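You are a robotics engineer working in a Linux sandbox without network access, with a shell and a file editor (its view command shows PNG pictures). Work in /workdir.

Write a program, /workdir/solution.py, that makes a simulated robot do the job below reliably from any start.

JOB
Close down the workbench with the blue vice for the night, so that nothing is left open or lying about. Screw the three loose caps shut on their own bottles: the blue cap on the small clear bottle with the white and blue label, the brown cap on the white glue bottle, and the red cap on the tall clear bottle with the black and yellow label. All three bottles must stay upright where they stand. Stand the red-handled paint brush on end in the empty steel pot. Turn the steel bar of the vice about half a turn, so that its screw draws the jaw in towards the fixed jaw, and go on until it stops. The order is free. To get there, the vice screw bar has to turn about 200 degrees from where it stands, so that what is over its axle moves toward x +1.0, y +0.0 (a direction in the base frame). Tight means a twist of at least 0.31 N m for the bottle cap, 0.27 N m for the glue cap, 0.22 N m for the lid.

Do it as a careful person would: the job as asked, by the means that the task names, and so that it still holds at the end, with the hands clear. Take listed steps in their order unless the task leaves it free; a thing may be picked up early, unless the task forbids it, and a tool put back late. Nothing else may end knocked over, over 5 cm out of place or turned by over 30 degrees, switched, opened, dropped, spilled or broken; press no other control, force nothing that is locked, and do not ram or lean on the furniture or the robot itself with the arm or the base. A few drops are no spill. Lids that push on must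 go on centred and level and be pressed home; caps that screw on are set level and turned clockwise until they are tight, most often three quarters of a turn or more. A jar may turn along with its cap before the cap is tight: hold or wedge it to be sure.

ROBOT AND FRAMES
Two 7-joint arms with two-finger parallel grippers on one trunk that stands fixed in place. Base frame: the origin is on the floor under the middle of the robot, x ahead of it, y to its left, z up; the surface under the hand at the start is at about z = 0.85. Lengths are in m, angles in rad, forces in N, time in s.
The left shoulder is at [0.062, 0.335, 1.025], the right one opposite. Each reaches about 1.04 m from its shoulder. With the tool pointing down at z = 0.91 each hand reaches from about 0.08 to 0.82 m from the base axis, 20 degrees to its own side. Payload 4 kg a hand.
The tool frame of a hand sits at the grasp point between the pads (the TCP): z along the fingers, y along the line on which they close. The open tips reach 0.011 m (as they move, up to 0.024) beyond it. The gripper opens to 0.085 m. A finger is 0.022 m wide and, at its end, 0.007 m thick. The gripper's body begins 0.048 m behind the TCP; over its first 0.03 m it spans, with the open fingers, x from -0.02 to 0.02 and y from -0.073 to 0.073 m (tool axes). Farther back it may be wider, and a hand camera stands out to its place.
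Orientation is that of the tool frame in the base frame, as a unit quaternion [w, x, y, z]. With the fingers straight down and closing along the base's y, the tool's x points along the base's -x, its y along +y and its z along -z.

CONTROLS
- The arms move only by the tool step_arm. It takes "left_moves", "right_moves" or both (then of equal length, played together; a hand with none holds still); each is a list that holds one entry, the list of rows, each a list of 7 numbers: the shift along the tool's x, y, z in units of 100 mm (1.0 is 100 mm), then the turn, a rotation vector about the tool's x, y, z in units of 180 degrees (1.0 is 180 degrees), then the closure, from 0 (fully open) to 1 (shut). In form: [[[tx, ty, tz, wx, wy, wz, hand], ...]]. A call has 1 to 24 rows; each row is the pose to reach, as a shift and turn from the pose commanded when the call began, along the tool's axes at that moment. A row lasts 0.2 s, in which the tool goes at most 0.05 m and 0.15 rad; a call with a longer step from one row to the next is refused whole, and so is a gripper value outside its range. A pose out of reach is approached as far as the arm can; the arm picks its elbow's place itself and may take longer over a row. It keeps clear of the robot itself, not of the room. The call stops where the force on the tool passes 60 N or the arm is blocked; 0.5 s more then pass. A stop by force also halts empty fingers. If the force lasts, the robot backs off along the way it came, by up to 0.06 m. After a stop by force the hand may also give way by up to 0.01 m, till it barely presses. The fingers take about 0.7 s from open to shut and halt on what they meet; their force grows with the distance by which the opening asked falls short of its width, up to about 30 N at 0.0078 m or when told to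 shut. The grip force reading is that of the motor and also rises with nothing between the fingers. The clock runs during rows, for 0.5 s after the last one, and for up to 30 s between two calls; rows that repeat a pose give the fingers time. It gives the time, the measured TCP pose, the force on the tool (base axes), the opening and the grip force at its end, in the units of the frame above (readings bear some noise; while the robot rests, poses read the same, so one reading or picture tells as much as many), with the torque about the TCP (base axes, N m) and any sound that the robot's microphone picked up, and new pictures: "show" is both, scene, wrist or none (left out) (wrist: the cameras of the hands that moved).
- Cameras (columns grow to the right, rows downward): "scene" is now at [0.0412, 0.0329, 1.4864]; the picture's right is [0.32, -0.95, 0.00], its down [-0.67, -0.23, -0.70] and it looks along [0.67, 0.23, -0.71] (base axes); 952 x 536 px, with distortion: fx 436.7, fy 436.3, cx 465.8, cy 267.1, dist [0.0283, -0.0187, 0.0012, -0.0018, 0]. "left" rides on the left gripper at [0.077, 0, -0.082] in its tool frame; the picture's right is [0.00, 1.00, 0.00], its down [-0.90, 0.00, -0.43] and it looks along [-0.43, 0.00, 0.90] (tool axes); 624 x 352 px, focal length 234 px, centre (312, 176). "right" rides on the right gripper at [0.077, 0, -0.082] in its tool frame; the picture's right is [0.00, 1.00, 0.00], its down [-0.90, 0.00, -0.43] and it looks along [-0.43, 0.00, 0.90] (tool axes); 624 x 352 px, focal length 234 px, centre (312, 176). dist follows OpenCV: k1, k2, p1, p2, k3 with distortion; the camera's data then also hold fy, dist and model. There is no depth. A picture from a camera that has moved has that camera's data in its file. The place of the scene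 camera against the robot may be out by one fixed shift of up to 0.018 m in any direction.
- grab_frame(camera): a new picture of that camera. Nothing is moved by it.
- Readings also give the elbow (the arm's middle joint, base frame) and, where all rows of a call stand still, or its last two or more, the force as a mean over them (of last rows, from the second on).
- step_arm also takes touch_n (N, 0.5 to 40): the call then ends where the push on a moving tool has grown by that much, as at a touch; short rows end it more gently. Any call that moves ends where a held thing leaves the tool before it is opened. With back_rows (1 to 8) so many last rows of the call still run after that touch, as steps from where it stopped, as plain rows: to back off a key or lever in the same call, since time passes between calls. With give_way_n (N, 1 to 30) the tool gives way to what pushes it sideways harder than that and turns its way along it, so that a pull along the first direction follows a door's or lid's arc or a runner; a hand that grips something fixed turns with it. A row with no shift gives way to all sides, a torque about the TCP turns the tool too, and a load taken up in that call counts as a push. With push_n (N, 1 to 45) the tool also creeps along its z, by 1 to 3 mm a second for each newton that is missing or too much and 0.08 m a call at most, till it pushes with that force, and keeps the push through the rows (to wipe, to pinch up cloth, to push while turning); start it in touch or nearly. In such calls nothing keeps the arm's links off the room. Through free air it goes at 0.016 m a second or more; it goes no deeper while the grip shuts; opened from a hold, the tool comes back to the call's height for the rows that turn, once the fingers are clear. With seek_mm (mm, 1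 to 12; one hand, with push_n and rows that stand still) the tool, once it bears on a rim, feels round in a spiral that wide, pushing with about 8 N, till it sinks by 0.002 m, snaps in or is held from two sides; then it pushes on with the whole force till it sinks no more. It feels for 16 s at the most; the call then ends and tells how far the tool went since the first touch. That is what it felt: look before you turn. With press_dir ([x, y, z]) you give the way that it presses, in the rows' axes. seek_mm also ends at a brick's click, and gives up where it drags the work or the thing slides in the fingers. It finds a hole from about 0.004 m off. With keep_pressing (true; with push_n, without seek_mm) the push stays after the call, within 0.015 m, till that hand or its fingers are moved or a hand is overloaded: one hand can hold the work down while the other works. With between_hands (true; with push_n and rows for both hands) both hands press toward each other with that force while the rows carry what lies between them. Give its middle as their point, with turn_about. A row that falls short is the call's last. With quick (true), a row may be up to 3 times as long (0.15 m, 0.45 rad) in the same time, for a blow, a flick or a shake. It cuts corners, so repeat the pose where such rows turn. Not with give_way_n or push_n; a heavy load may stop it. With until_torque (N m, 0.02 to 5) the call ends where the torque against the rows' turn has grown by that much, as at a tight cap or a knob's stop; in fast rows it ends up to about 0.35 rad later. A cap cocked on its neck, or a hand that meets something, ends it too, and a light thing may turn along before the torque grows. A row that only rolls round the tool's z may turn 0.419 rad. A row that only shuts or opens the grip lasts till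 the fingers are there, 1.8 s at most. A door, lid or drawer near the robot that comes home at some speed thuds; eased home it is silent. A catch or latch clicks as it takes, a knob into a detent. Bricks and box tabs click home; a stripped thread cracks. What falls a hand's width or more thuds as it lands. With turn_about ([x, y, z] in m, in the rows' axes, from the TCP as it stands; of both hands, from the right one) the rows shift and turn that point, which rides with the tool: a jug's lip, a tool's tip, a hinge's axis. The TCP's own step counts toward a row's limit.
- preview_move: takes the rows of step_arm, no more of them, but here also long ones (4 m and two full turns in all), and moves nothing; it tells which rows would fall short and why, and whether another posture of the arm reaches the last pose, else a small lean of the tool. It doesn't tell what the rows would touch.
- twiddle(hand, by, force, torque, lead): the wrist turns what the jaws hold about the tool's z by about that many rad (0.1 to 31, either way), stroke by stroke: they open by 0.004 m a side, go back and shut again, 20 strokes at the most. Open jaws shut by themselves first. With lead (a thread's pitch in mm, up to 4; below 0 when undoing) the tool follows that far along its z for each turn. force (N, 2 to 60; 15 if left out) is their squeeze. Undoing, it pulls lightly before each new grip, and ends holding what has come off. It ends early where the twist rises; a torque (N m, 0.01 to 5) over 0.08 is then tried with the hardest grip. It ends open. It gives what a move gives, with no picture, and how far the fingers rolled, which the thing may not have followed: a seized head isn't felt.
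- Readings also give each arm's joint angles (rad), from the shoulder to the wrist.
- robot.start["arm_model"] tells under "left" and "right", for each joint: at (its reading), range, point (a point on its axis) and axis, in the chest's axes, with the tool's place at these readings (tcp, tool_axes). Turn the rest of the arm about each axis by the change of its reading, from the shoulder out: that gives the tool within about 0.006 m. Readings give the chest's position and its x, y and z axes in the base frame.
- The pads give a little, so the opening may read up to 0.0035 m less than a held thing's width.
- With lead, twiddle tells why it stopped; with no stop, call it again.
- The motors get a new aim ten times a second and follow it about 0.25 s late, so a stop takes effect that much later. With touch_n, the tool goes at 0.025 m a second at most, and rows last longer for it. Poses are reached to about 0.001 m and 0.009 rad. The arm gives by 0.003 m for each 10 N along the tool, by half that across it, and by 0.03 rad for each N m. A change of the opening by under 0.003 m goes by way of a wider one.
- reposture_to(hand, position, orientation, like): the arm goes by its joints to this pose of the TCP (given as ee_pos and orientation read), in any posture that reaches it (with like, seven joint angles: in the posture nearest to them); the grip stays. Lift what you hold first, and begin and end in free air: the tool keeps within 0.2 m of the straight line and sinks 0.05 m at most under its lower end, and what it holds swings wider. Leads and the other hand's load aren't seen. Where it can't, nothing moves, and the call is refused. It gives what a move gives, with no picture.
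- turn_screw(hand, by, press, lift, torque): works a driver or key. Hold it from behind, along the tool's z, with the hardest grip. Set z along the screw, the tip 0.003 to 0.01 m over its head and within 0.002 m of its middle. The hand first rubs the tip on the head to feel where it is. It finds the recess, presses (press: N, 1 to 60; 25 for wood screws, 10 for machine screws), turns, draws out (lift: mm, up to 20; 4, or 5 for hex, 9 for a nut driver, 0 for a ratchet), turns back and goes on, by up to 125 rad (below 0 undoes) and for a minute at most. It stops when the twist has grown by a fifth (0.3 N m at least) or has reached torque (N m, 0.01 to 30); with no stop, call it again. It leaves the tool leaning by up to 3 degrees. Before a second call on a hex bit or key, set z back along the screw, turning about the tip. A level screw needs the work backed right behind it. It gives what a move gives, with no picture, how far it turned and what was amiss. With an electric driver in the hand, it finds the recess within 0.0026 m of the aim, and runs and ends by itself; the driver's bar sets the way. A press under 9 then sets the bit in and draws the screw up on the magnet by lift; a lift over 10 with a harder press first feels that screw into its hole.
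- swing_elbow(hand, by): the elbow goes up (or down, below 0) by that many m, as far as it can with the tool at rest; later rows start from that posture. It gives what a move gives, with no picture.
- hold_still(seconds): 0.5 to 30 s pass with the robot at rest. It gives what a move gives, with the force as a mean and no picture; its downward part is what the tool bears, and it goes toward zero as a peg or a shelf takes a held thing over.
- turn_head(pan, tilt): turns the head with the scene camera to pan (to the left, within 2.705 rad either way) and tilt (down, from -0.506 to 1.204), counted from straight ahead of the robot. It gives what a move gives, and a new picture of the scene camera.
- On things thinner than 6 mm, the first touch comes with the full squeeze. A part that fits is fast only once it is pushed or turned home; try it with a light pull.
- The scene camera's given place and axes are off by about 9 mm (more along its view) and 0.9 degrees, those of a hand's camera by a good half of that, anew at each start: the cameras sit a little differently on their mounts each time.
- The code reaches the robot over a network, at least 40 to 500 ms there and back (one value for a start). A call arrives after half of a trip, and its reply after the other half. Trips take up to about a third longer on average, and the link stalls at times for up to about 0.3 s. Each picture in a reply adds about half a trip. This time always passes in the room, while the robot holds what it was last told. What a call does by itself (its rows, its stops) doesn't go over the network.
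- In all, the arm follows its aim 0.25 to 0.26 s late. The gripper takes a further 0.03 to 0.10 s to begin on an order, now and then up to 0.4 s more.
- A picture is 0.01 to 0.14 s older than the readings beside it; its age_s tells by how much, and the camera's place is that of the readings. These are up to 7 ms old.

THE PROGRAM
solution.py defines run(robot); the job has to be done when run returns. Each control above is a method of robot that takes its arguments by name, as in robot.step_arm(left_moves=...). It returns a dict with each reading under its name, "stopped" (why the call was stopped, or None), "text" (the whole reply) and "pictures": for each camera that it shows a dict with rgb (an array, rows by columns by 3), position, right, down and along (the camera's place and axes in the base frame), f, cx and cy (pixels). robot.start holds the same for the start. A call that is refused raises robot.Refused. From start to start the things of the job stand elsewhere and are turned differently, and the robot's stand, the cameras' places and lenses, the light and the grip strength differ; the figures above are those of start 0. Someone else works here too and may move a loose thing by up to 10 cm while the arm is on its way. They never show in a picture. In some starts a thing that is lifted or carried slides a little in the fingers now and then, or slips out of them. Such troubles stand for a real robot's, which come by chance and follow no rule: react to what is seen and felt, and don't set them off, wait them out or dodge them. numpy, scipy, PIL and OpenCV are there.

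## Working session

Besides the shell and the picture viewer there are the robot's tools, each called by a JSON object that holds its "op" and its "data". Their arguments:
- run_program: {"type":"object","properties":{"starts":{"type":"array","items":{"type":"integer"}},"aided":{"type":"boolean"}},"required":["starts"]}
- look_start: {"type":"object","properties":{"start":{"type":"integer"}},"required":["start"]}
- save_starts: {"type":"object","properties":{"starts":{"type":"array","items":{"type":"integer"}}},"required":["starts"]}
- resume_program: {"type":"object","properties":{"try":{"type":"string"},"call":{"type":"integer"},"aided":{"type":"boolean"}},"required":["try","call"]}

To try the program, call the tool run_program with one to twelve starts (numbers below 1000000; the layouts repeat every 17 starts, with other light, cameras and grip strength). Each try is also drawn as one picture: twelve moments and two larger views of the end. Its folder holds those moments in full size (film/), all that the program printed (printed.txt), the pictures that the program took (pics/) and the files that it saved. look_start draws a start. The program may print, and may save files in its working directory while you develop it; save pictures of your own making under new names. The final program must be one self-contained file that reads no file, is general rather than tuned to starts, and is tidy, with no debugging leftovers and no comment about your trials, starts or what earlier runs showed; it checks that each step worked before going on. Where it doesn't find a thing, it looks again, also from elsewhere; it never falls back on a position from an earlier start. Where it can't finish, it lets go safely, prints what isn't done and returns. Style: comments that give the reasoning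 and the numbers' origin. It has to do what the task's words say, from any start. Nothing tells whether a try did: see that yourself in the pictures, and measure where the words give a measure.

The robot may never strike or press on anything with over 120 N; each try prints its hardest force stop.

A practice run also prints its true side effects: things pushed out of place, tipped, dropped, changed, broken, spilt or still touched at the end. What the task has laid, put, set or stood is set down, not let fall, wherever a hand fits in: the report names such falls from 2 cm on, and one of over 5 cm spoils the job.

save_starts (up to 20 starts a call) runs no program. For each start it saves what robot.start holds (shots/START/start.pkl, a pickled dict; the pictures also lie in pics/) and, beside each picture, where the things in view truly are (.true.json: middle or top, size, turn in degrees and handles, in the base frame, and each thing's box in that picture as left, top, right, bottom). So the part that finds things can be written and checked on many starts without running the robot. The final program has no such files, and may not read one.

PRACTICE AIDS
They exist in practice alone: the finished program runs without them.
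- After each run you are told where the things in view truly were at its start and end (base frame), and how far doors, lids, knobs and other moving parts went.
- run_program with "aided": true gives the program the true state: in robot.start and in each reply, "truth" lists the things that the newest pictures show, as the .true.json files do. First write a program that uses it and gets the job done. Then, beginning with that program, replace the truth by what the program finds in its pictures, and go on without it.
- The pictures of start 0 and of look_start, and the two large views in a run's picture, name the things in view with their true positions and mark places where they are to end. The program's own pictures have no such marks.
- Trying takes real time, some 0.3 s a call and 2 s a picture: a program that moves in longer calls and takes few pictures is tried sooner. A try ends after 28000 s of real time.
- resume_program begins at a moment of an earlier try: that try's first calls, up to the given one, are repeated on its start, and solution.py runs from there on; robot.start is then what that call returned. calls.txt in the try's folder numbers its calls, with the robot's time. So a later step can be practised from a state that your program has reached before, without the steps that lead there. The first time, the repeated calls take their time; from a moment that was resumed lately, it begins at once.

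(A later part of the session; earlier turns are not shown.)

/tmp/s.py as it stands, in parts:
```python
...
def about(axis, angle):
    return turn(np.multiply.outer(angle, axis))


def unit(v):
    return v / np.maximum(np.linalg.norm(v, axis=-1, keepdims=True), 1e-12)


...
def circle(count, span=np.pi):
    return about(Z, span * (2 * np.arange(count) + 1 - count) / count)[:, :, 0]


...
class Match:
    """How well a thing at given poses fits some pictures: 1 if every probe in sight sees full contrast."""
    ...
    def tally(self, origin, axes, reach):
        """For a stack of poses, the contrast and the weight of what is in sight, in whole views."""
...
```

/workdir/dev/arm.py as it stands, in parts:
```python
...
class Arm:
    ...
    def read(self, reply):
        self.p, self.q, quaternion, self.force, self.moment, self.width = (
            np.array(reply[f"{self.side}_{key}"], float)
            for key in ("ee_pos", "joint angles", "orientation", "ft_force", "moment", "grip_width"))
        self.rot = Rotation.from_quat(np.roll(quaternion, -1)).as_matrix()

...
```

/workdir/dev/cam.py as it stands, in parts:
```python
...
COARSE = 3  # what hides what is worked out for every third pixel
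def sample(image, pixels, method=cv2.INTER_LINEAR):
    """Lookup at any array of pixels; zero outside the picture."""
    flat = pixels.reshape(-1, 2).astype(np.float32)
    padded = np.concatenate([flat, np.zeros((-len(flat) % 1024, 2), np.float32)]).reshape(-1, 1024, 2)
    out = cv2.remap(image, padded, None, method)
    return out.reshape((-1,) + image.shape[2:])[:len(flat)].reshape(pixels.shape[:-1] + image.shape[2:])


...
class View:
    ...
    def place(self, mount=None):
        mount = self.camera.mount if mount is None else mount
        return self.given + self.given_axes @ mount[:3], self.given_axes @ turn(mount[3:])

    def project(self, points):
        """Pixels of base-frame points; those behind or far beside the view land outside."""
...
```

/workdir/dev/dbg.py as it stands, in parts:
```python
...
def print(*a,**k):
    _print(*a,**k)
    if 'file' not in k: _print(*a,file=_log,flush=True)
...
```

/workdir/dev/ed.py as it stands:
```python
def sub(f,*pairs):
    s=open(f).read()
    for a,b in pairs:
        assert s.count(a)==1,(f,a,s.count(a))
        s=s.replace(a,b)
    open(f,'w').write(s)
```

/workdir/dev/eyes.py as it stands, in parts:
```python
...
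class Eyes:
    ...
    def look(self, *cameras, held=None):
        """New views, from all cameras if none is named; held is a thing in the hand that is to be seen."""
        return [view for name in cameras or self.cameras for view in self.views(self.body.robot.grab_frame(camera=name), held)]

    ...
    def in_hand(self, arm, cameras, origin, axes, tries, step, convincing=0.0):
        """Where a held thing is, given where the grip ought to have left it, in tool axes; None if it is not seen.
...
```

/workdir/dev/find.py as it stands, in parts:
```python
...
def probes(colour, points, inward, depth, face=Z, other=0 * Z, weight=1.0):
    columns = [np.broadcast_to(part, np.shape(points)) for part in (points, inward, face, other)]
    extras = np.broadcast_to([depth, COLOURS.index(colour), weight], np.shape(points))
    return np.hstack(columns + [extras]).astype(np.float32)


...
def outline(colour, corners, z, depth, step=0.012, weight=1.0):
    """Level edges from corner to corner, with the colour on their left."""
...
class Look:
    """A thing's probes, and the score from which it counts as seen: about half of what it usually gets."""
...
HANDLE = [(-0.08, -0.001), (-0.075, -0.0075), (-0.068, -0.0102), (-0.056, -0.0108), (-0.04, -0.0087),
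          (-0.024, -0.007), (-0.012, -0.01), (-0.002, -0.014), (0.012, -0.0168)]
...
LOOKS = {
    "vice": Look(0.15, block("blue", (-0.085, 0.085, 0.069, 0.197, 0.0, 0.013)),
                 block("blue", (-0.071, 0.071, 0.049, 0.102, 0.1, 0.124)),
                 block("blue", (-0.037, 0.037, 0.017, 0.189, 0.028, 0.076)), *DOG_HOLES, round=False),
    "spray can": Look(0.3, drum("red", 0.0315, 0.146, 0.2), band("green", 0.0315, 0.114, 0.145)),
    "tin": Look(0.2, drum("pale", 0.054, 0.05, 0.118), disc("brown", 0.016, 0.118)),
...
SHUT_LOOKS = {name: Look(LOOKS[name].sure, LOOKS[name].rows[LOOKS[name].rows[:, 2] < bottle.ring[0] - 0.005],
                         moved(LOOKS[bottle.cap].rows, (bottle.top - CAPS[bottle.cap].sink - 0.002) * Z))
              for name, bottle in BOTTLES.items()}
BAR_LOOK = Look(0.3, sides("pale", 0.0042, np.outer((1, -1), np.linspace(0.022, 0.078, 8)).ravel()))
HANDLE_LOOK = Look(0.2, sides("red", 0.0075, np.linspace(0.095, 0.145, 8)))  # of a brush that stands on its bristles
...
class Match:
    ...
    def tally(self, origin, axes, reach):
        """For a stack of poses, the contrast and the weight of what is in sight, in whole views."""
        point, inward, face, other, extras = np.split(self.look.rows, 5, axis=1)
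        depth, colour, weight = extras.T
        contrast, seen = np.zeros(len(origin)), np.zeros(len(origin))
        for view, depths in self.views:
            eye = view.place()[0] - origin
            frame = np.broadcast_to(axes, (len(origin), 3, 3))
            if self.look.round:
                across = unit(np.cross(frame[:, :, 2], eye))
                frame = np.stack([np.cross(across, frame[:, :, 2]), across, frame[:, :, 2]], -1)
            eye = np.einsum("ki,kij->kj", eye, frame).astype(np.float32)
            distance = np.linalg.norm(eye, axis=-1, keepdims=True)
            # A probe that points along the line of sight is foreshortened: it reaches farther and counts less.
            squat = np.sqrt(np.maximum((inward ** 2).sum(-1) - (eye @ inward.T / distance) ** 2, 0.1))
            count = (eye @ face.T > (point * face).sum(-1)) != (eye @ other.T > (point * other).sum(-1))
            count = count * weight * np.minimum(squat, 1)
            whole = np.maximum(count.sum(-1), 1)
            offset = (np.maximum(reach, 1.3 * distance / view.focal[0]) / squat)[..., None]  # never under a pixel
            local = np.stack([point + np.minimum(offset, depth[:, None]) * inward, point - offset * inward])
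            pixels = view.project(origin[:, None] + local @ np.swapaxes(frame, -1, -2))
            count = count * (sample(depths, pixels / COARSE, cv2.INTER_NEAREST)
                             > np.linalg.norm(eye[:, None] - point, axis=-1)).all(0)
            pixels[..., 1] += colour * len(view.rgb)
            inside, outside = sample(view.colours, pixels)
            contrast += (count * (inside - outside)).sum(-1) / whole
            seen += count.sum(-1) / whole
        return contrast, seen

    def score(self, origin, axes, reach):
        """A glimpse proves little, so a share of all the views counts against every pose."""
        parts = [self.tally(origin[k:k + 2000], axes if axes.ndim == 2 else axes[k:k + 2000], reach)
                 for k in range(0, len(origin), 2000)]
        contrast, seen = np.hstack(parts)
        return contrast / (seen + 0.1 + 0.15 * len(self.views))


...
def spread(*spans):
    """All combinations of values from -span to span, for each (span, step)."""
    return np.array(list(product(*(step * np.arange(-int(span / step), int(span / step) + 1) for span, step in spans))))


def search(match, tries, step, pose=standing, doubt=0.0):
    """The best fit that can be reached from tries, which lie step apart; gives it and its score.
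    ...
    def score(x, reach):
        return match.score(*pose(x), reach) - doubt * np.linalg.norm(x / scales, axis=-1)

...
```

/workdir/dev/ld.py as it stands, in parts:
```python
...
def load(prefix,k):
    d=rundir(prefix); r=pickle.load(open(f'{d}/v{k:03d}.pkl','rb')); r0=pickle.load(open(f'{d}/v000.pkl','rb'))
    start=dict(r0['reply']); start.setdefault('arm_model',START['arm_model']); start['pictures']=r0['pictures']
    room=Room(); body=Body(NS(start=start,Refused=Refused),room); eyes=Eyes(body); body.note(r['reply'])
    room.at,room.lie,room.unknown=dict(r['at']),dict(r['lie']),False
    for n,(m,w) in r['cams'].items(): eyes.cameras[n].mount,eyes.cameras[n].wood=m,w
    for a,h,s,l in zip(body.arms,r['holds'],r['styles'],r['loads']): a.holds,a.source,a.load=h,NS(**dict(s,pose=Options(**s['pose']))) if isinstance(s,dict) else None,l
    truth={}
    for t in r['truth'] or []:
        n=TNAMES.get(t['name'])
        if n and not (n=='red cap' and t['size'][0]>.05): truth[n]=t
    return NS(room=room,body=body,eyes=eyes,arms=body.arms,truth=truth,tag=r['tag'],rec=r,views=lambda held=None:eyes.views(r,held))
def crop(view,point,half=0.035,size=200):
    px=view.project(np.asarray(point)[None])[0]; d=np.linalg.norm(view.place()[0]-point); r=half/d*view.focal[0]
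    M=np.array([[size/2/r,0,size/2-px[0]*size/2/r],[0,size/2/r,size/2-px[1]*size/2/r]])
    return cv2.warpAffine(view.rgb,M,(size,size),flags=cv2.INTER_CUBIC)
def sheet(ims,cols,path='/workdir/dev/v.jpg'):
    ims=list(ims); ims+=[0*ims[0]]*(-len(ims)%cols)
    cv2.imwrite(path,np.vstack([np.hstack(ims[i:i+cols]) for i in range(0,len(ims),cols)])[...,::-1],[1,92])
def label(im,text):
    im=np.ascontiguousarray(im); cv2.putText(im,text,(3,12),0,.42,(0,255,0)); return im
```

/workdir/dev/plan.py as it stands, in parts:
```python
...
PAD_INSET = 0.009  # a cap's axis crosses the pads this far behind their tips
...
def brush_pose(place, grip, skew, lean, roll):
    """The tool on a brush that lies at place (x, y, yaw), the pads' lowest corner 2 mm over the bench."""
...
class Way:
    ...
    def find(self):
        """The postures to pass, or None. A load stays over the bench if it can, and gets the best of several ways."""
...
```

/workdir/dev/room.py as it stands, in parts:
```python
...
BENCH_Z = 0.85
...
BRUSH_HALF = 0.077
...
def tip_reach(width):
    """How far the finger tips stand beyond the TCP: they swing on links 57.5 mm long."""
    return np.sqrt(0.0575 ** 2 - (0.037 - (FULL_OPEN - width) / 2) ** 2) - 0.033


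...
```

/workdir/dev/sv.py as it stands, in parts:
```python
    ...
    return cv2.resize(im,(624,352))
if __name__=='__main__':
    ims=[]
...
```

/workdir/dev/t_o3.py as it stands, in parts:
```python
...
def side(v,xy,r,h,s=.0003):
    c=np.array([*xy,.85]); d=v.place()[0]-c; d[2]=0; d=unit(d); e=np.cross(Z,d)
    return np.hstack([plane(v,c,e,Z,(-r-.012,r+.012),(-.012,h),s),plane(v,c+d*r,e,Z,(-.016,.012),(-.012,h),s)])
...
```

View /workdir/dev/v.jpg

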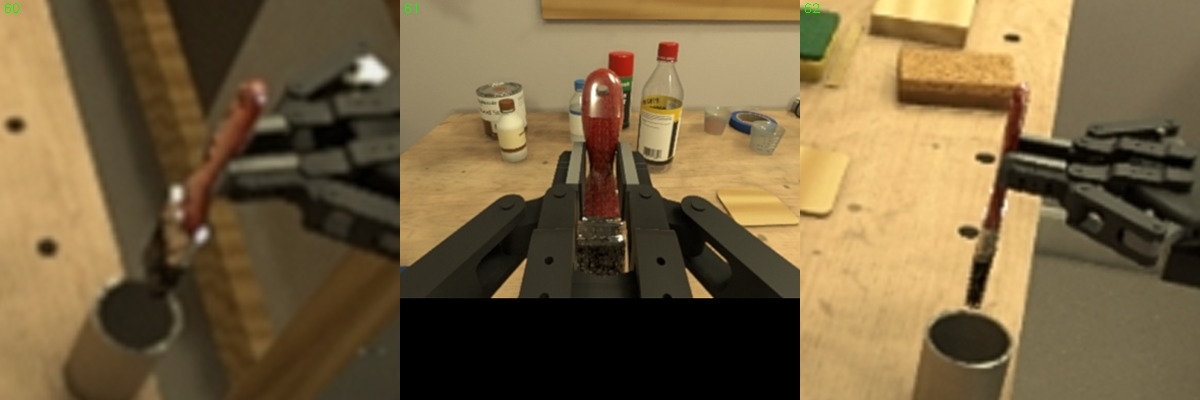

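```bash
cd /workdir/dev; cat > t_hb.py <<'E'
"""held_brush on records; nominal is perturbed to mimic slides"""
from ld import *
import find,eyes,sys,re
def prism(colour,stations,z,depth,weight=1.0,n=8):
    rows=[]
    for (x0,w0,t0),(x1,w1,t1) in zip(stations,stations[1:]):
        x,w,t=(x0+x1)/2,(w0+w1)/2,(t0+t1)/2
        a=2*np.pi*np.arange(n)/n
        nrm=lambda a:np.column_stack([0*a,np.cos(a),np.sin(a)])
        out=nrm(a); pts=out*(0,w*w,t*t)/np.hypot(w*out[:,1],t*out[:,2])[:,None]+(x,0,z)
        slope=(w1-w0)/(x1-x0)
        inward=-unit(out-np.outer(slope*np.abs(out[:,1]),X))
        rows.append(probes(colour,pts,inward,depth,nrm(a+np.pi/n),nrm(a-np.pi/n),weight))
    return np.vstack(rows)
OLD=LOOKS['brush']
def model(t=0.005,tb=0.004):
    H=[(x,-y,t) for x,y in HANDLE[1:]]
    B=[(x,0.018,tb) for x in np.linspace(0.039,0.076,4)]
    ends=[outline('red',[(-0.075,0.0075),(-0.08,0.001),(-0.08,-0.001),(-0.075,-0.0075)],0.006,0.004)[[0,2]],outline('dark',[(0.076,-0.018),(0.076,0.018)],0.006,0.008)]
    return Look(0.25,prism('red',H,0.006,0.004),prism('dark',B,0.006,0.004),*ends,round=False)
def cases():
    for d in sorted(glob.glob('/workdir/runs/0*')):
        if d.split('/')[-1]<'017' or not glob.glob(d+'/v000.pkl'): continue
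        for m in re.finditer(r'held_brush \[\] t=\S+ real=\d+ v(\d+)',open(d+'/log.txt').read()):
            yield d.split('/')[-1],int(m.group(1))
def run(look,perts):
    LOOKS['brush']=look
    for run,k in cases():
        try: ss=[load(run,j) for j in (k-2,k-1,k)]
        except Exception as e: continue
        s=ss[-1]; arm=s.arms[[a.holds for a in s.arms].index('brush')]
        t=next((x.truth['brush'] for x in ss if 'brush' in x.truth),None)
        if t is None or arm.source is None: continue
        views=[s.eyes.views(x.rec,'brush')[0] for x in ss]
        s.eyes.look=lambda *a,**k:views
        c=(np.array(t['centre'])-arm.p)@arm.rot; d=unit(c-(np.array(t['handles'][0])-arm.p)@arm.rot); tip=c+BRUSH_HALF*d
        pick=arm.source.pose; p,rot=brush_pose(np.zeros(3),pick.grip,0.0,pick.lean,pick.roll)
        out=[]
        for sw,dx in perts:
            pivot=(tip_reach(arm.width)-PAD_INSET)*Z; R=about(Y,sw)
            o=pivot+R@((BENCH_Z*Z-p)@rot-pivot)+dx*X; A=R@rot.T
            S=[]
            def srch(*a,**k):
                r=find.search(*a,**k); S.append(r[1]); S.append(a[0].score(*a[3](0*r[0][None]),0.002)[0]); return r
            eyes.search=srch
            seen=s.eyes.in_hand(arm,[],o,A,spread((0.012,0.006),(0.012,0.006),(1.5,0.1),(0.3,0.1)),0.006)
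            e=seen and (seen[0]+seen[1]@(BRUSH_HALF,0,.006)-tip)@seen[1]*1000
            out.append(f'{S[0]:.2f}/{S[1]:.2f} '+('NONE' if e is None else str(e.round().astype(int))))
        print(run[:3],run[9:],k,arm.side[0],*[o.ljust(26) for o in out],flush=True)
if __name__=='__main__':
    run(OLD if sys.argv[1]=='old' else model(),[(0,0),(0.25,0.004)])
E
export OMP_NUM_THREADS=1; (time python3 t_hb.py old > o1.txt) 2>&1 | grep real & (time python3 t_hb.py new > o2.txt) 2>&1 | grep real; wait; paste o1.txt <(cut -d' ' -f5- o2.txt)
```

```text
real	0m16.926s
real	0m25.998s
018 102 56 r 0.47/0.47 [ 2 -3 -2]       0.47/0.15 [-1 -2 -6]      	0.53/0.51 [ 2 -3 -2]       0.54/0.16 [ 1 -3 -4]      
018 102 62 r 0.30/0.26 [ 1 -1 -1]       0.28/0.08 [ 0  2 -1]      	0.37/0.33 [ 1 -1 -1]       0.38/0.04 [-2  6 -3]      
018 103 194 l 0.42/0.42 [4 0 0]          0.44/0.17 [-2  0 -4]      	0.49/0.45 [4 0 0]          0.49/0.19 [ 1  0 -2]      
018 103 200 l 0.31/0.27 [3 0 1]          0.32/0.14 [-2  0  3]      	0.38/0.29 [1 0 3]          0.37/0.19 [0 0 4]         
018 104 63 r 0.39/0.37 [ 2  0 -1]       0.40/0.19 [-1  2 -3]      	0.44/0.40 [ 2  0 -1]       0.45/0.21 [-1  2  0]      
018 104 69 r 0.26/0.24 [ 2 -1 -2]       0.24/0.07 [-2 -1  1]      	0.33/0.32 [ 2 -1 -2]       0.33/0.11 [ 0  5 -4]      
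018 109 54 r 0.42/0.37 [3 0 1]          0.42/0.12 [-1  1 -1]      	0.47/0.41 [3 0 1]          0.46/0.14 [ 1  2 -4]      
018 109 60 r 0.23/0.23 [ 2 -2  1]       0.23/0.14 [  2   4 -24]   	0.41/0.40 [ 2 -2  1]       0.41/0.10 [ 5 -2  1]      
018 110 62 l 0.44/0.39 [0 1 1]          0.45/0.20 [-3  1 -1]      	0.47/0.46 [0 1 1]          0.48/0.20 [-1  1  2]      
018 110 68 l 0.38/0.35 [2 0 1]          0.39/0.10 [ 1 -1 -2]      	0.46/0.43 [2 0 1]          0.47/0.09 [ 0 -2 -2]      
018 112 67 l 0.40/0.39 [1 2 0]          0.41/0.08 [ 0  3 -1]      	0.48/0.47 [1 2 0]          0.46/0.06 [ 1  3 -1]      
018 112 98 l 0.46/0.45 [-3  1  1]       0.45/0.13 [-1  1  0]      	0.52/0.48 [-3  1  1]       0.52/0.12 [-1  1  2]      
018 112 105 l 0.34/0.32 [-2  1 -1]       0.33/0.22 [ 1  2 -2]      	0.35/0.33 [-2  1 -1]       0.64/0.21 [  29   -4 -119]
020 103 56 l 0.42/0.41 [2 0 0]          0.43/0.18 [-2  0 -3]      	0.48/0.44 [2 0 0]          0.48/0.18 [-2 -1 -2]      
020 103 62 l 0.33/0.31 [3 0 0]          0.35/0.13 [ 1  1 -1]      	0.35/0.33 [3 0 0]          0.39/0.18 [0 0 3]         
021 100 54 r 0.43/0.39 [1 1 1]          0.43/0.21 [-2  1 -1]      	0.45/0.42 [1 1 1]          0.46/0.24 [-2  1  1]      
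021 100 60 r 0.35/0.27 [ 0  0 -5]       0.35/0.09 [-4 -1 -3]      	0.39/0.26 [-2 -1 -1]       0.40/0.15 [-3 -1  0]      
021 101 58 r 0.35/0.05 [-2  0 -1]       0.36/0.06 [-2  3  0]      	0.37/0.06 [-1  0  0]       0.39/0.04 [-2  3  1]      
021 101 65 r 0.34/0.14 [8 0 3]          0.31/0.07 [4 1 4]         	0.55/0.10 [ 13  -7 -33]    0.58/0.12 [ 14  -8 -34]   
021 105 54 l 0.44/0.43 [2 1 1]          0.44/0.17 [-2  1 -3]      	0.49/0.45 [2 1 1]          0.49/0.19 [0 1 1]         
021 105 60 l 0.33/0.30 [ 2  0 -2]       0.33/0.09 [-4 -6  2]      	0.37/0.34 [ 2  0 -2]       0.37/0.12 [ 0  0 -1]      
021 106 54 l 0.44/0.41 [ 0  0 -1]       0.43/0.14 [-3  0  1]      	0.46/0.44 [ 0  0 -1]       0.47/0.19 [-1 -1  1]      
021 106 59 r 0.47/0.49 [-1  0  0]       0.47/0.31 [-2  1 -3]      	0.49/0.49 [-1  0  0]       0.52/0.30 [2 0 1]         
021 106 65 r 0.29/0.27 [-1 -1  0]       0.30/0.10 [-2 -1 -1]      	0.31/0.31 [-1 -1  0]       0.27/0.11 [ 81  -2 103]   
021 107 56 r 0.46/0.42 [-1  0  1]       0.46/0.32 [-1 -1 -3]      	0.51/0.45 [-1  0  1]       0.51/0.36 [ 0 -1 -2]      
021 107 62 r 0.28/0.16 [ -4  -3 -26]    0.27/0.29 [ -3   0 -27]   	0.39/0.31 [ 2  0 -3]       0.39/0.14 [ 2  0 -3]      
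021 107 76 l 0.48/0.43 [-1 -3  1]       0.48/0.16 [-2 -4  4]      	0.49/0.45 [-1 -3  1]       0.48/0.16 [-2 -1  1]      
021 107 82 l 0.38/0.38 [-1 -2 -1]       0.38/0.12 [ 1 -1 -3]      	0.43/0.40 [-1 -2 -1]       0.43/0.13 [ 1 -2 -2]      
021 108 56 l 0.47/0.40 [ 4 -1 -2]       0.46/0.14 [ 0  1 -2]      	0.50/0.41 [ 4 -1 -2]       0.49/0.15 [ 0  1 -3]      
021 108 62 l 0.26/0.22 [ 5 -2 -1]       0.24/0.11 [  1   8 -15]   	0.32/0.22 [ 1  6 -6]       0.33/0.12 [  2  11 -21]   
```

```bash
cd /workdir/dev; cat > t_hb2.py <<'E'
from t_hb import *
LOOKS['brush']=model()
ims=[]
for run,k,sw,dx in [('021_start101',65,0,0),('018_start112',105,.25,.004),('021_start108',62,.25,.004)]:
    ss=[load(run,j) for j in (k-2,k-1,k)]
    s=ss[-1]; arm=s.arms[[a.holds for a in s.arms].index('brush')]
    views=[s.eyes.views(x.rec,'brush')[0] for x in ss]
    s.eyes.look=lambda *a,**k:views
    pick=arm.source.pose; p,rot=brush_pose(np.zeros(3),pick.grip,0.0,pick.lean,pick.roll)
    pivot=(tip_reach(arm.width)-PAD_INSET)*Z; R=about(Y,sw)
    o=pivot+R@((BENCH_Z*Z-p)@rot-pivot)+dx*X; A=R@rot.T
    seen=s.eyes.in_hand(arm,[],o,A,spread((0.012,0.006),(0.012,0.006),(1.5,0.1),(0.3,0.1)),0.006)
    O=arm.p+arm.rot@seen[0]; F=arm.rot@seen[1]
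    for v in views:
        m=Match(LOOKS['brush'],[v]); print(run,m.tally(O[None],F,0.002))
        rows=m.look.rows; P=O+rows[:,:3]@F.T; eye=(v.place()[0]-O)@F
        cnt=(rows[:,6:9]@eye>(rows[:,:3]*rows[:,6:9]).sum(-1))!=(rows[:,9:12]@eye>(rows[:,:3]*rows[:,9:12]).sum(-1))
        px=v.project(P); d=sample(m.views[0][1],px/COARSE,cv2.INTER_NEAREST)>np.linalg.norm(P-v.place()[0],axis=1)
        rgb=v.rgb; v.rgb=rgb.copy()
        for q,ok,c in zip(px,d,cnt):
            if c: cv2.circle(v.rgb,tuple(map(int,q.round())),1 if v.camera.arm is arm else 0,(0,255,0) if ok else (255,0,255),-1)
        ims.append(label(crop(v,arm.p+arm.rot@(-0.0,0,0.02),0.15,400),str(k))); v.rgb=rgb
sheet(ims,3)
E
OMP_NUM_THREADS=1 python3 t_hb2.py; cat cam.py | sed -n 1,125p
```

```text
021_start101 (array([0.]), array([0.]))
021_start101 (array([0.85799229]), array([1.]))
021_start101 (array([0.]), array([0.]))
018_start112 (array([0.99544263]), array([1.]))
018_start112 (array([0.]), array([0.]))
018_start112 (array([0.]), array([0.]))
021_start108 (array([0.33842045]), array([0.52184337]))
021_start108 (array([0.]), array([0.]))
021_start108 (array([0.09816887]), array([0.23766352]))
from functools import cached_property
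from itertools import combinations
import cv2
from scipy.optimize import least_squares
from arm import *

# ------------------------------------------------------------------ pictures and cameras

COLOURS = ("red", "brown", "blue", "yellow", "green", "pale", "dark", "dim", "print")
WOOD = np.log(np.float32([176, 143, 94]))  # the bench in a usual light; each camera then measures its own
COARSE = 3  # what hides what is worked out for every third pixel


def sample(image, pixels, method=cv2.INTER_LINEAR):
    """Lookup at any array of pixels; zero outside the picture."""
    flat = pixels.reshape(-1, 2).astype(np.float32)
    padded = np.concatenate([flat, np.zeros((-len(flat) % 1024, 2), np.float32)]).reshape(-1, 1024, 2)
    out = cv2.remap(image, padded, None, method)
    return out.reshape((-1,) + image.shape[2:])[:len(flat)].reshape(pixels.shape[:-1] + image.shape[2:])


def blur(image, sigma):
    return cv2.GaussianBlur(image, (0, 0), sigma)


def ramp(value, low, high):
    return np.clip((value - low) / (high - low), 0, 1)


def bench_grid(room, step):
    """Points on the part of the bench that the arms can reach."""
    origin, axes = room.frame("vice")
    u, v = np.meshgrid(np.arange(BENCH[0], 0.76, step), np.arange(BENCH[2], BENCH[3], step), indexing="ij")
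    return origin + np.stack([u, v], -1) @ axes[:, :2].T


class Camera:
    """What is learnt about a camera: how it really sits on its mount, and how it shows the bench's colour."""

    def __init__(self, picture, arm=None):
        # A hand camera is placed from the TCP's reading, which is what the moves go by.
        self.arm, self.seat = arm, (picture["position"] - arm.p) @ arm.rot if arm else None
        self.mount = np.zeros(6)  # shift and turn in its own axes
        self.wood = WOOD

    def measure_wood(self, views, room):
        """Most of what shows of the bench is bare wood; the dark fingers in front of it are left out."""
        points = bench_grid(room, 0.01).reshape(-1, 3)
        light = np.vstack([sample(np.log(view.rgb.astype(np.float32) + 8), view.project(points)) for view in views])
        self.wood = np.median(light[light[:, 1] > 3.9], 0)


class View:
    """One picture, and where the arms were when it was taken."""

    def __init__(self, camera, picture, balls):
        self.camera, self.balls, self.rays = camera, balls, None
        self.rgb = np.ascontiguousarray(picture["rgb"])
        arm = camera.arm
        self.given = arm.p + arm.rot @ camera.seat if arm else np.array(picture["position"], float)
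        axes = np.column_stack([picture["right"], picture["down"], picture["along"]])
        self.given_axes = Rotation.from_matrix(axes).as_matrix()
        self.focal = np.array([picture["f"], picture.get("fy", picture["f"])], np.float32)
        # The centre is given from the picture's corner; array indices count from a pixel's middle.
        self.centre = np.array([picture["cx"], picture["cy"]], np.float32) - 0.5
        self.dist = np.array(picture.get("dist", np.zeros(5)), np.float32)

    def place(self, mount=None):
        mount = self.camera.mount if mount is None else mount
        return self.given + self.given_axes @ mount[:3], self.given_axes @ turn(mount[3:])

    def project(self, points):
        """Pixels of base-frame points; those behind or far beside the view land outside."""
        origin, axes = self.place()
        x, y, z = np.moveaxis((points - origin).astype(np.float32) @ axes.astype(np.float32), -1, 0)
        x, y = x / np.maximum(z, 1e-3), y / np.maximum(z, 1e-3)
        r2 = np.minimum(x * x + y * y, 9)
        if self.dist.any():
            k1, k2, p1, p2, k3 = self.dist
            gain = 1 + np.where(r2 < 2, r2 * (k1 + r2 * (k2 + r2 * k3)), 0) + 2 * p1 * y + 2 * p2 * x
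            x, y = x * gain + p2 * r2, y * gain + p1 * r2
        return np.where((z > 0.005)[..., None], np.stack([x, y], -1) * self.focal + self.centre, -999)

    def slopes(self, pixels):
        """Ray directions of pixels in the camera's own axes."""
        xy = (np.asarray(pixels, float) - self.centre) / self.focal
        if self.dist.any():
            xy = cv2.undistortPoints(xy.reshape(-1, 1, 2), np.eye(3), self.dist).reshape(xy.shape)
        return np.concatenate([xy, np.ones_like(xy[..., :1])], -1)

    def on_bench(self, slopes, mount=None):
        origin, axes = self.place(mount)
        rays = slopes @ axes.T
        return origin + rays * ((BENCH_Z - origin[2]) / np.minimum(rays[..., 2:], -1e-3))

    def depths(self, balls):
        """How far it is to the nearest of the arms and these balls, for every COARSE-th pixel."""
        origin, axes = self.place()
        if self.rays is None:
            rows, cols = np.mgrid[:self.rgb.shape[0]:COARSE, :self.rgb.shape[1]:COARSE]
            self.rays = unit(self.slopes(np.stack([cols, rows], -1))).astype(np.float32)
        depth = np.full(self.rays.shape[:2], 9.0, np.float32)
        for ball in np.vstack([self.balls, np.reshape(balls, (-1, 4))]):
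            centre = ((ball[:3] - origin) @ axes).astype(np.float32)
            distance = np.linalg.norm(centre)
            if centre[2] > 0.4 * distance - ball[3] and distance > ball[3] + 0.012:  # not the camera's own case
                np.minimum(depth, distance, out=depth, where=self.rays @ centre > np.sqrt(distance ** 2 - ball[3] ** 2))
        return depth

    @cached_property
    def colours(self):
        """How much each pixel has of each colour, one map under the other.

        Colours are measured against the bench's, in logarithms, which takes out light and colour cast.
        Bare wood keeps within 0.06 of zero in both tints; anything grey or white lies near -0.12.
        """
        light = np.log(self.rgb.astype(np.float32) + 8) - self.camera.wood
        bright, warm, yellow = light.mean(-1), light[..., 0] - light[..., 1], light[..., 1] - light[..., 2]
        tinted = np.maximum(yellow, 0)
        maps = dict(red=ramp(warm - 0.8 * tinted, 0.05, 0.45),
                    brown=ramp(warm + 0.4 * yellow, 0.06, 0.3) * ramp(warm - 0.8 * yellow, 0.45, 0.25) * ramp(warm, 0.04, 0.12),
                    blue=ramp(-warm - yellow, 0.28, 0.8),
                    yellow=ramp(yellow - 2 * np.abs(warm), 0.15, 0.55),
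                    green=ramp(np.minimum(-warm, yellow), 0.0, 0.3),
                    pale=ramp(-warm - yellow, 0.03, 0.19) * ramp(-warm - yellow, 0.7, 0.4) * ramp(bright, -0.9, -0.6),
```

View /workdir/dev/v.jpg

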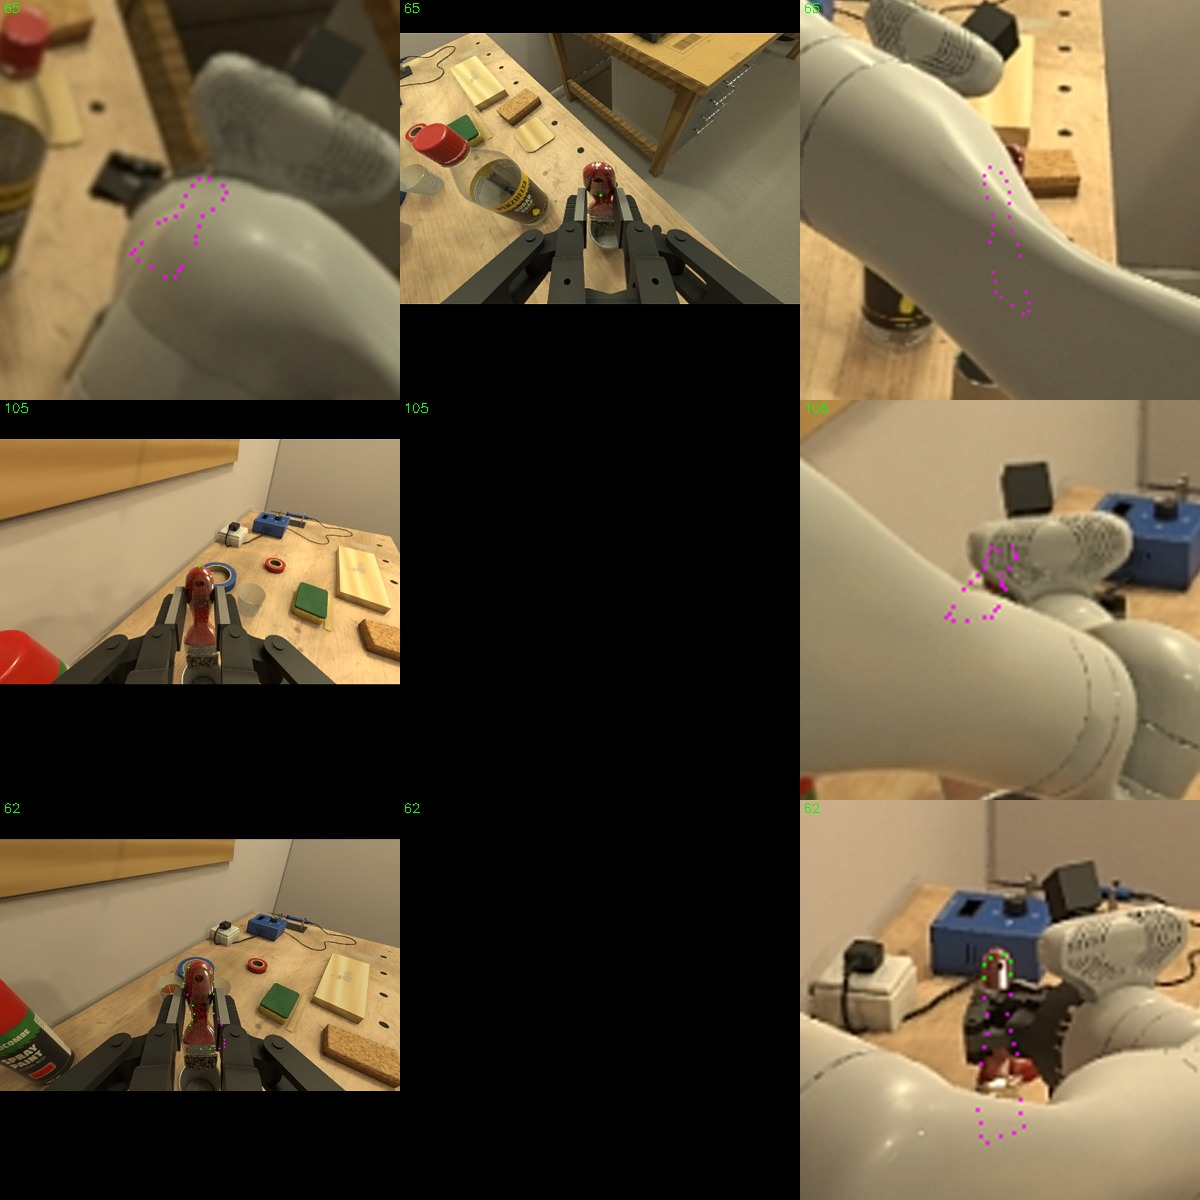

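```bash
cd /workdir/dev; python3 - <<'E'
from ed import sub
sub('find.py',("whole = np.maximum(count.sum(-1), 1)","whole = np.maximum(count.sum(-1), 0.22 * weight.sum())  # end on, a long thing shows next to no outline"))
E
export OMP_NUM_THREADS=1; sed -i 's/\[(0,0),(0.25,0.004)\]/[(0,0),(0.25,0.004),(-0.4,-0.003)]/' t_hb.py; python3 t_hb.py new; python3 - <<'E'
from ld import *
import numpy as np
for n,l in {**LOOKS,**{k+' shut':v for k,v in SHUT_LOOKS.items()},'bar':BAR_LOOK,'handle':HANDLE_LOOK}.items():
    point,inward,face,other,ex=np.split(l.rows,5,axis=1); w=ex[:,2]; out=[]
    for el in (10,45,85):
        eye=0.4*np.array([np.cos(np.radians(el)),0,np.sin(np.radians(el))])
        sq=np.sqrt(np.maximum((inward**2).sum(-1)-(inward@eye/0.4)**2,.1))
        c=((face@eye>(point*face).sum(-1))!=(other@eye>(point*other).sum(-1)))*w*np.minimum(sq,1)
        out.append(round(float(c.sum()/w.sum()),2))
    print(n,len(w),out)
E
```

```text
018 102 56 r 0.53/0.51 [ 2 -3 -2]       0.54/0.16 [ 1 -3 -4]       0.52/0.04 [ 0 -3 -1]      
018 102 62 r 0.37/0.33 [ 1 -1 -1]       0.38/0.04 [-2  6 -3]       0.36/0.04 [-1  2  0]      
018 103 194 l 0.49/0.45 [4 0 0]          0.49/0.19 [ 1  0 -2]       0.49/0.13 [ 2  0 -1]      
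018 103 200 l 0.38/0.29 [1 0 3]          0.37/0.19 [0 0 4]          0.37/0.03 [0 0 4]         
018 104 63 r 0.44/0.40 [ 2  0 -1]       0.45/0.21 [-1  2  0]       0.44/0.09 [0 2 1]         
018 104 69 r 0.33/0.32 [ 2 -1 -2]       0.33/0.11 [ 0  5 -4]       0.35/0.06 [ 2  0 -3]      
018 109 54 r 0.47/0.41 [3 0 1]          0.46/0.14 [ 1  2 -4]       0.47/0.04 [ 2  2 -2]      
018 109 60 r 0.41/0.40 [ 2 -2  1]       0.41/0.10 [ 5 -2  1]       0.41/0.09 [ 5 -2  2]      
018 110 62 l 0.47/0.46 [0 1 1]          0.48/0.20 [-1  1  2]       0.47/0.20 [0 1 2]         
018 110 68 l 0.47/0.43 [2 0 1]          0.47/0.09 [ 0 -2 -2]       0.47/0.10 [ 0 -1  0]      
018 112 67 l 0.48/0.47 [1 2 0]          0.46/0.06 [ 1  3 -1]       0.48/0.04 [ 1 -3  4]      
018 112 98 l 0.52/0.48 [-3  1  1]       0.52/0.12 [-1  1  2]       0.51/0.09 [-1  1  5]      
018 112 105 l 0.35/0.33 [-2  1 -1]       0.35/0.21 [0 2 2]          0.37/0.15 [1 3 8]         
020 103 56 l 0.48/0.44 [2 0 0]          0.48/0.18 [-2 -1 -2]       0.48/0.12 [-1 -1 -2]      
020 103 62 l 0.35/0.33 [3 0 0]          0.39/0.18 [0 0 3]          0.35/0.09 [ 4  2 -6]      
021 100 54 r 0.45/0.42 [1 1 1]          0.46/0.24 [-2  1  1]       0.45/0.16 [-2  1  3]      
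021 100 60 r 0.39/0.26 [-2 -1 -1]       0.40/0.15 [-3 -1  0]       0.40/0.04 [-3 -1  0]      
021 101 58 r 0.37/0.06 [-1  0  0]       0.39/0.04 [-2  3  1]       0.37/0.04 [-1  0  0]      
021 101 65 r 0.29/0.10 [10 -3 -2]       0.39/0.12 [ 14   1 -37]    0.26/0.05 [5 0 6]         
021 105 54 l 0.49/0.45 [2 1 1]          0.49/0.19 [0 1 1]          0.49/0.10 [0 0 3]         
021 105 60 l 0.37/0.34 [ 2  0 -2]       0.37/0.12 [ 0  0 -1]       0.37/0.08 [ 1  0 -1]      
021 106 54 l 0.46/0.44 [ 0  0 -1]       0.47/0.19 [-1 -1  1]       0.45/0.08 [-1  0  4]      
021 106 59 r 0.49/0.49 [-1  0  0]       0.52/0.30 [2 0 1]          0.49/0.27 [ 1  0 -1]      
021 106 65 r 0.31/0.31 [-1 -1  0]       0.31/0.11 [ 0 -1  0]       0.31/0.08 [-3  0 -1]      
021 107 56 r 0.51/0.45 [-1  0  1]       0.51/0.36 [ 0 -1 -2]       0.50/0.26 [ 0 -2 -2]      
021 107 62 r 0.39/0.31 [ 2  0 -3]       0.39/0.14 [ 2  0 -3]       0.39/0.01 [ 2  0 -3]      
021 107 76 l 0.49/0.45 [-1 -3  1]       0.48/0.16 [-2 -1  1]       0.49/0.13 [-2 -2  2]      
021 107 82 l 0.43/0.40 [-1 -2 -1]       0.43/0.13 [ 1 -2 -2]       0.43/0.05 [ 1 -2 -2]      
021 108 56 l 0.50/0.41 [ 4 -1 -2]       0.49/0.15 [ 0  1 -3]       0.49/0.11 [ 0  1 -3]      
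021 108 62 l 0.32/0.22 [ 1  6 -6]       0.33/0.12 [  2  11 -21]    0.33/0.06 [10 -3 41]      
vice 144 [0.52, 0.55, 0.56]
spray can 50 [0.66, 0.6, 0.43]
tin 48 [0.41, 0.63, 0.66]
tall bottle 67 [0.99, 0.9, 0.66]
small bottle 57 [0.99, 0.89, 0.68]
glue bottle 64 [0.81, 0.85, 0.62]
pot 20 [0.0, 0.86, 1.0]
brush 46 [0.79, 0.91, 1.0]
red cap 36 [0.55, 0.56, 0.55]
blue cap 36 [0.55, 0.56, 0.55]
brown cap 36 [0.55, 0.56, 0.55]
tall bottle shut 75 [0.75, 0.69, 0.51]
small bottle shut 65 [0.74, 0.66, 0.47]
glue bottle shut 70 [0.76, 0.65, 0.43]
bar 32 [0.99, 1.0, 1.0]
handle 16 [0.99, 1.0, 1.0]
```

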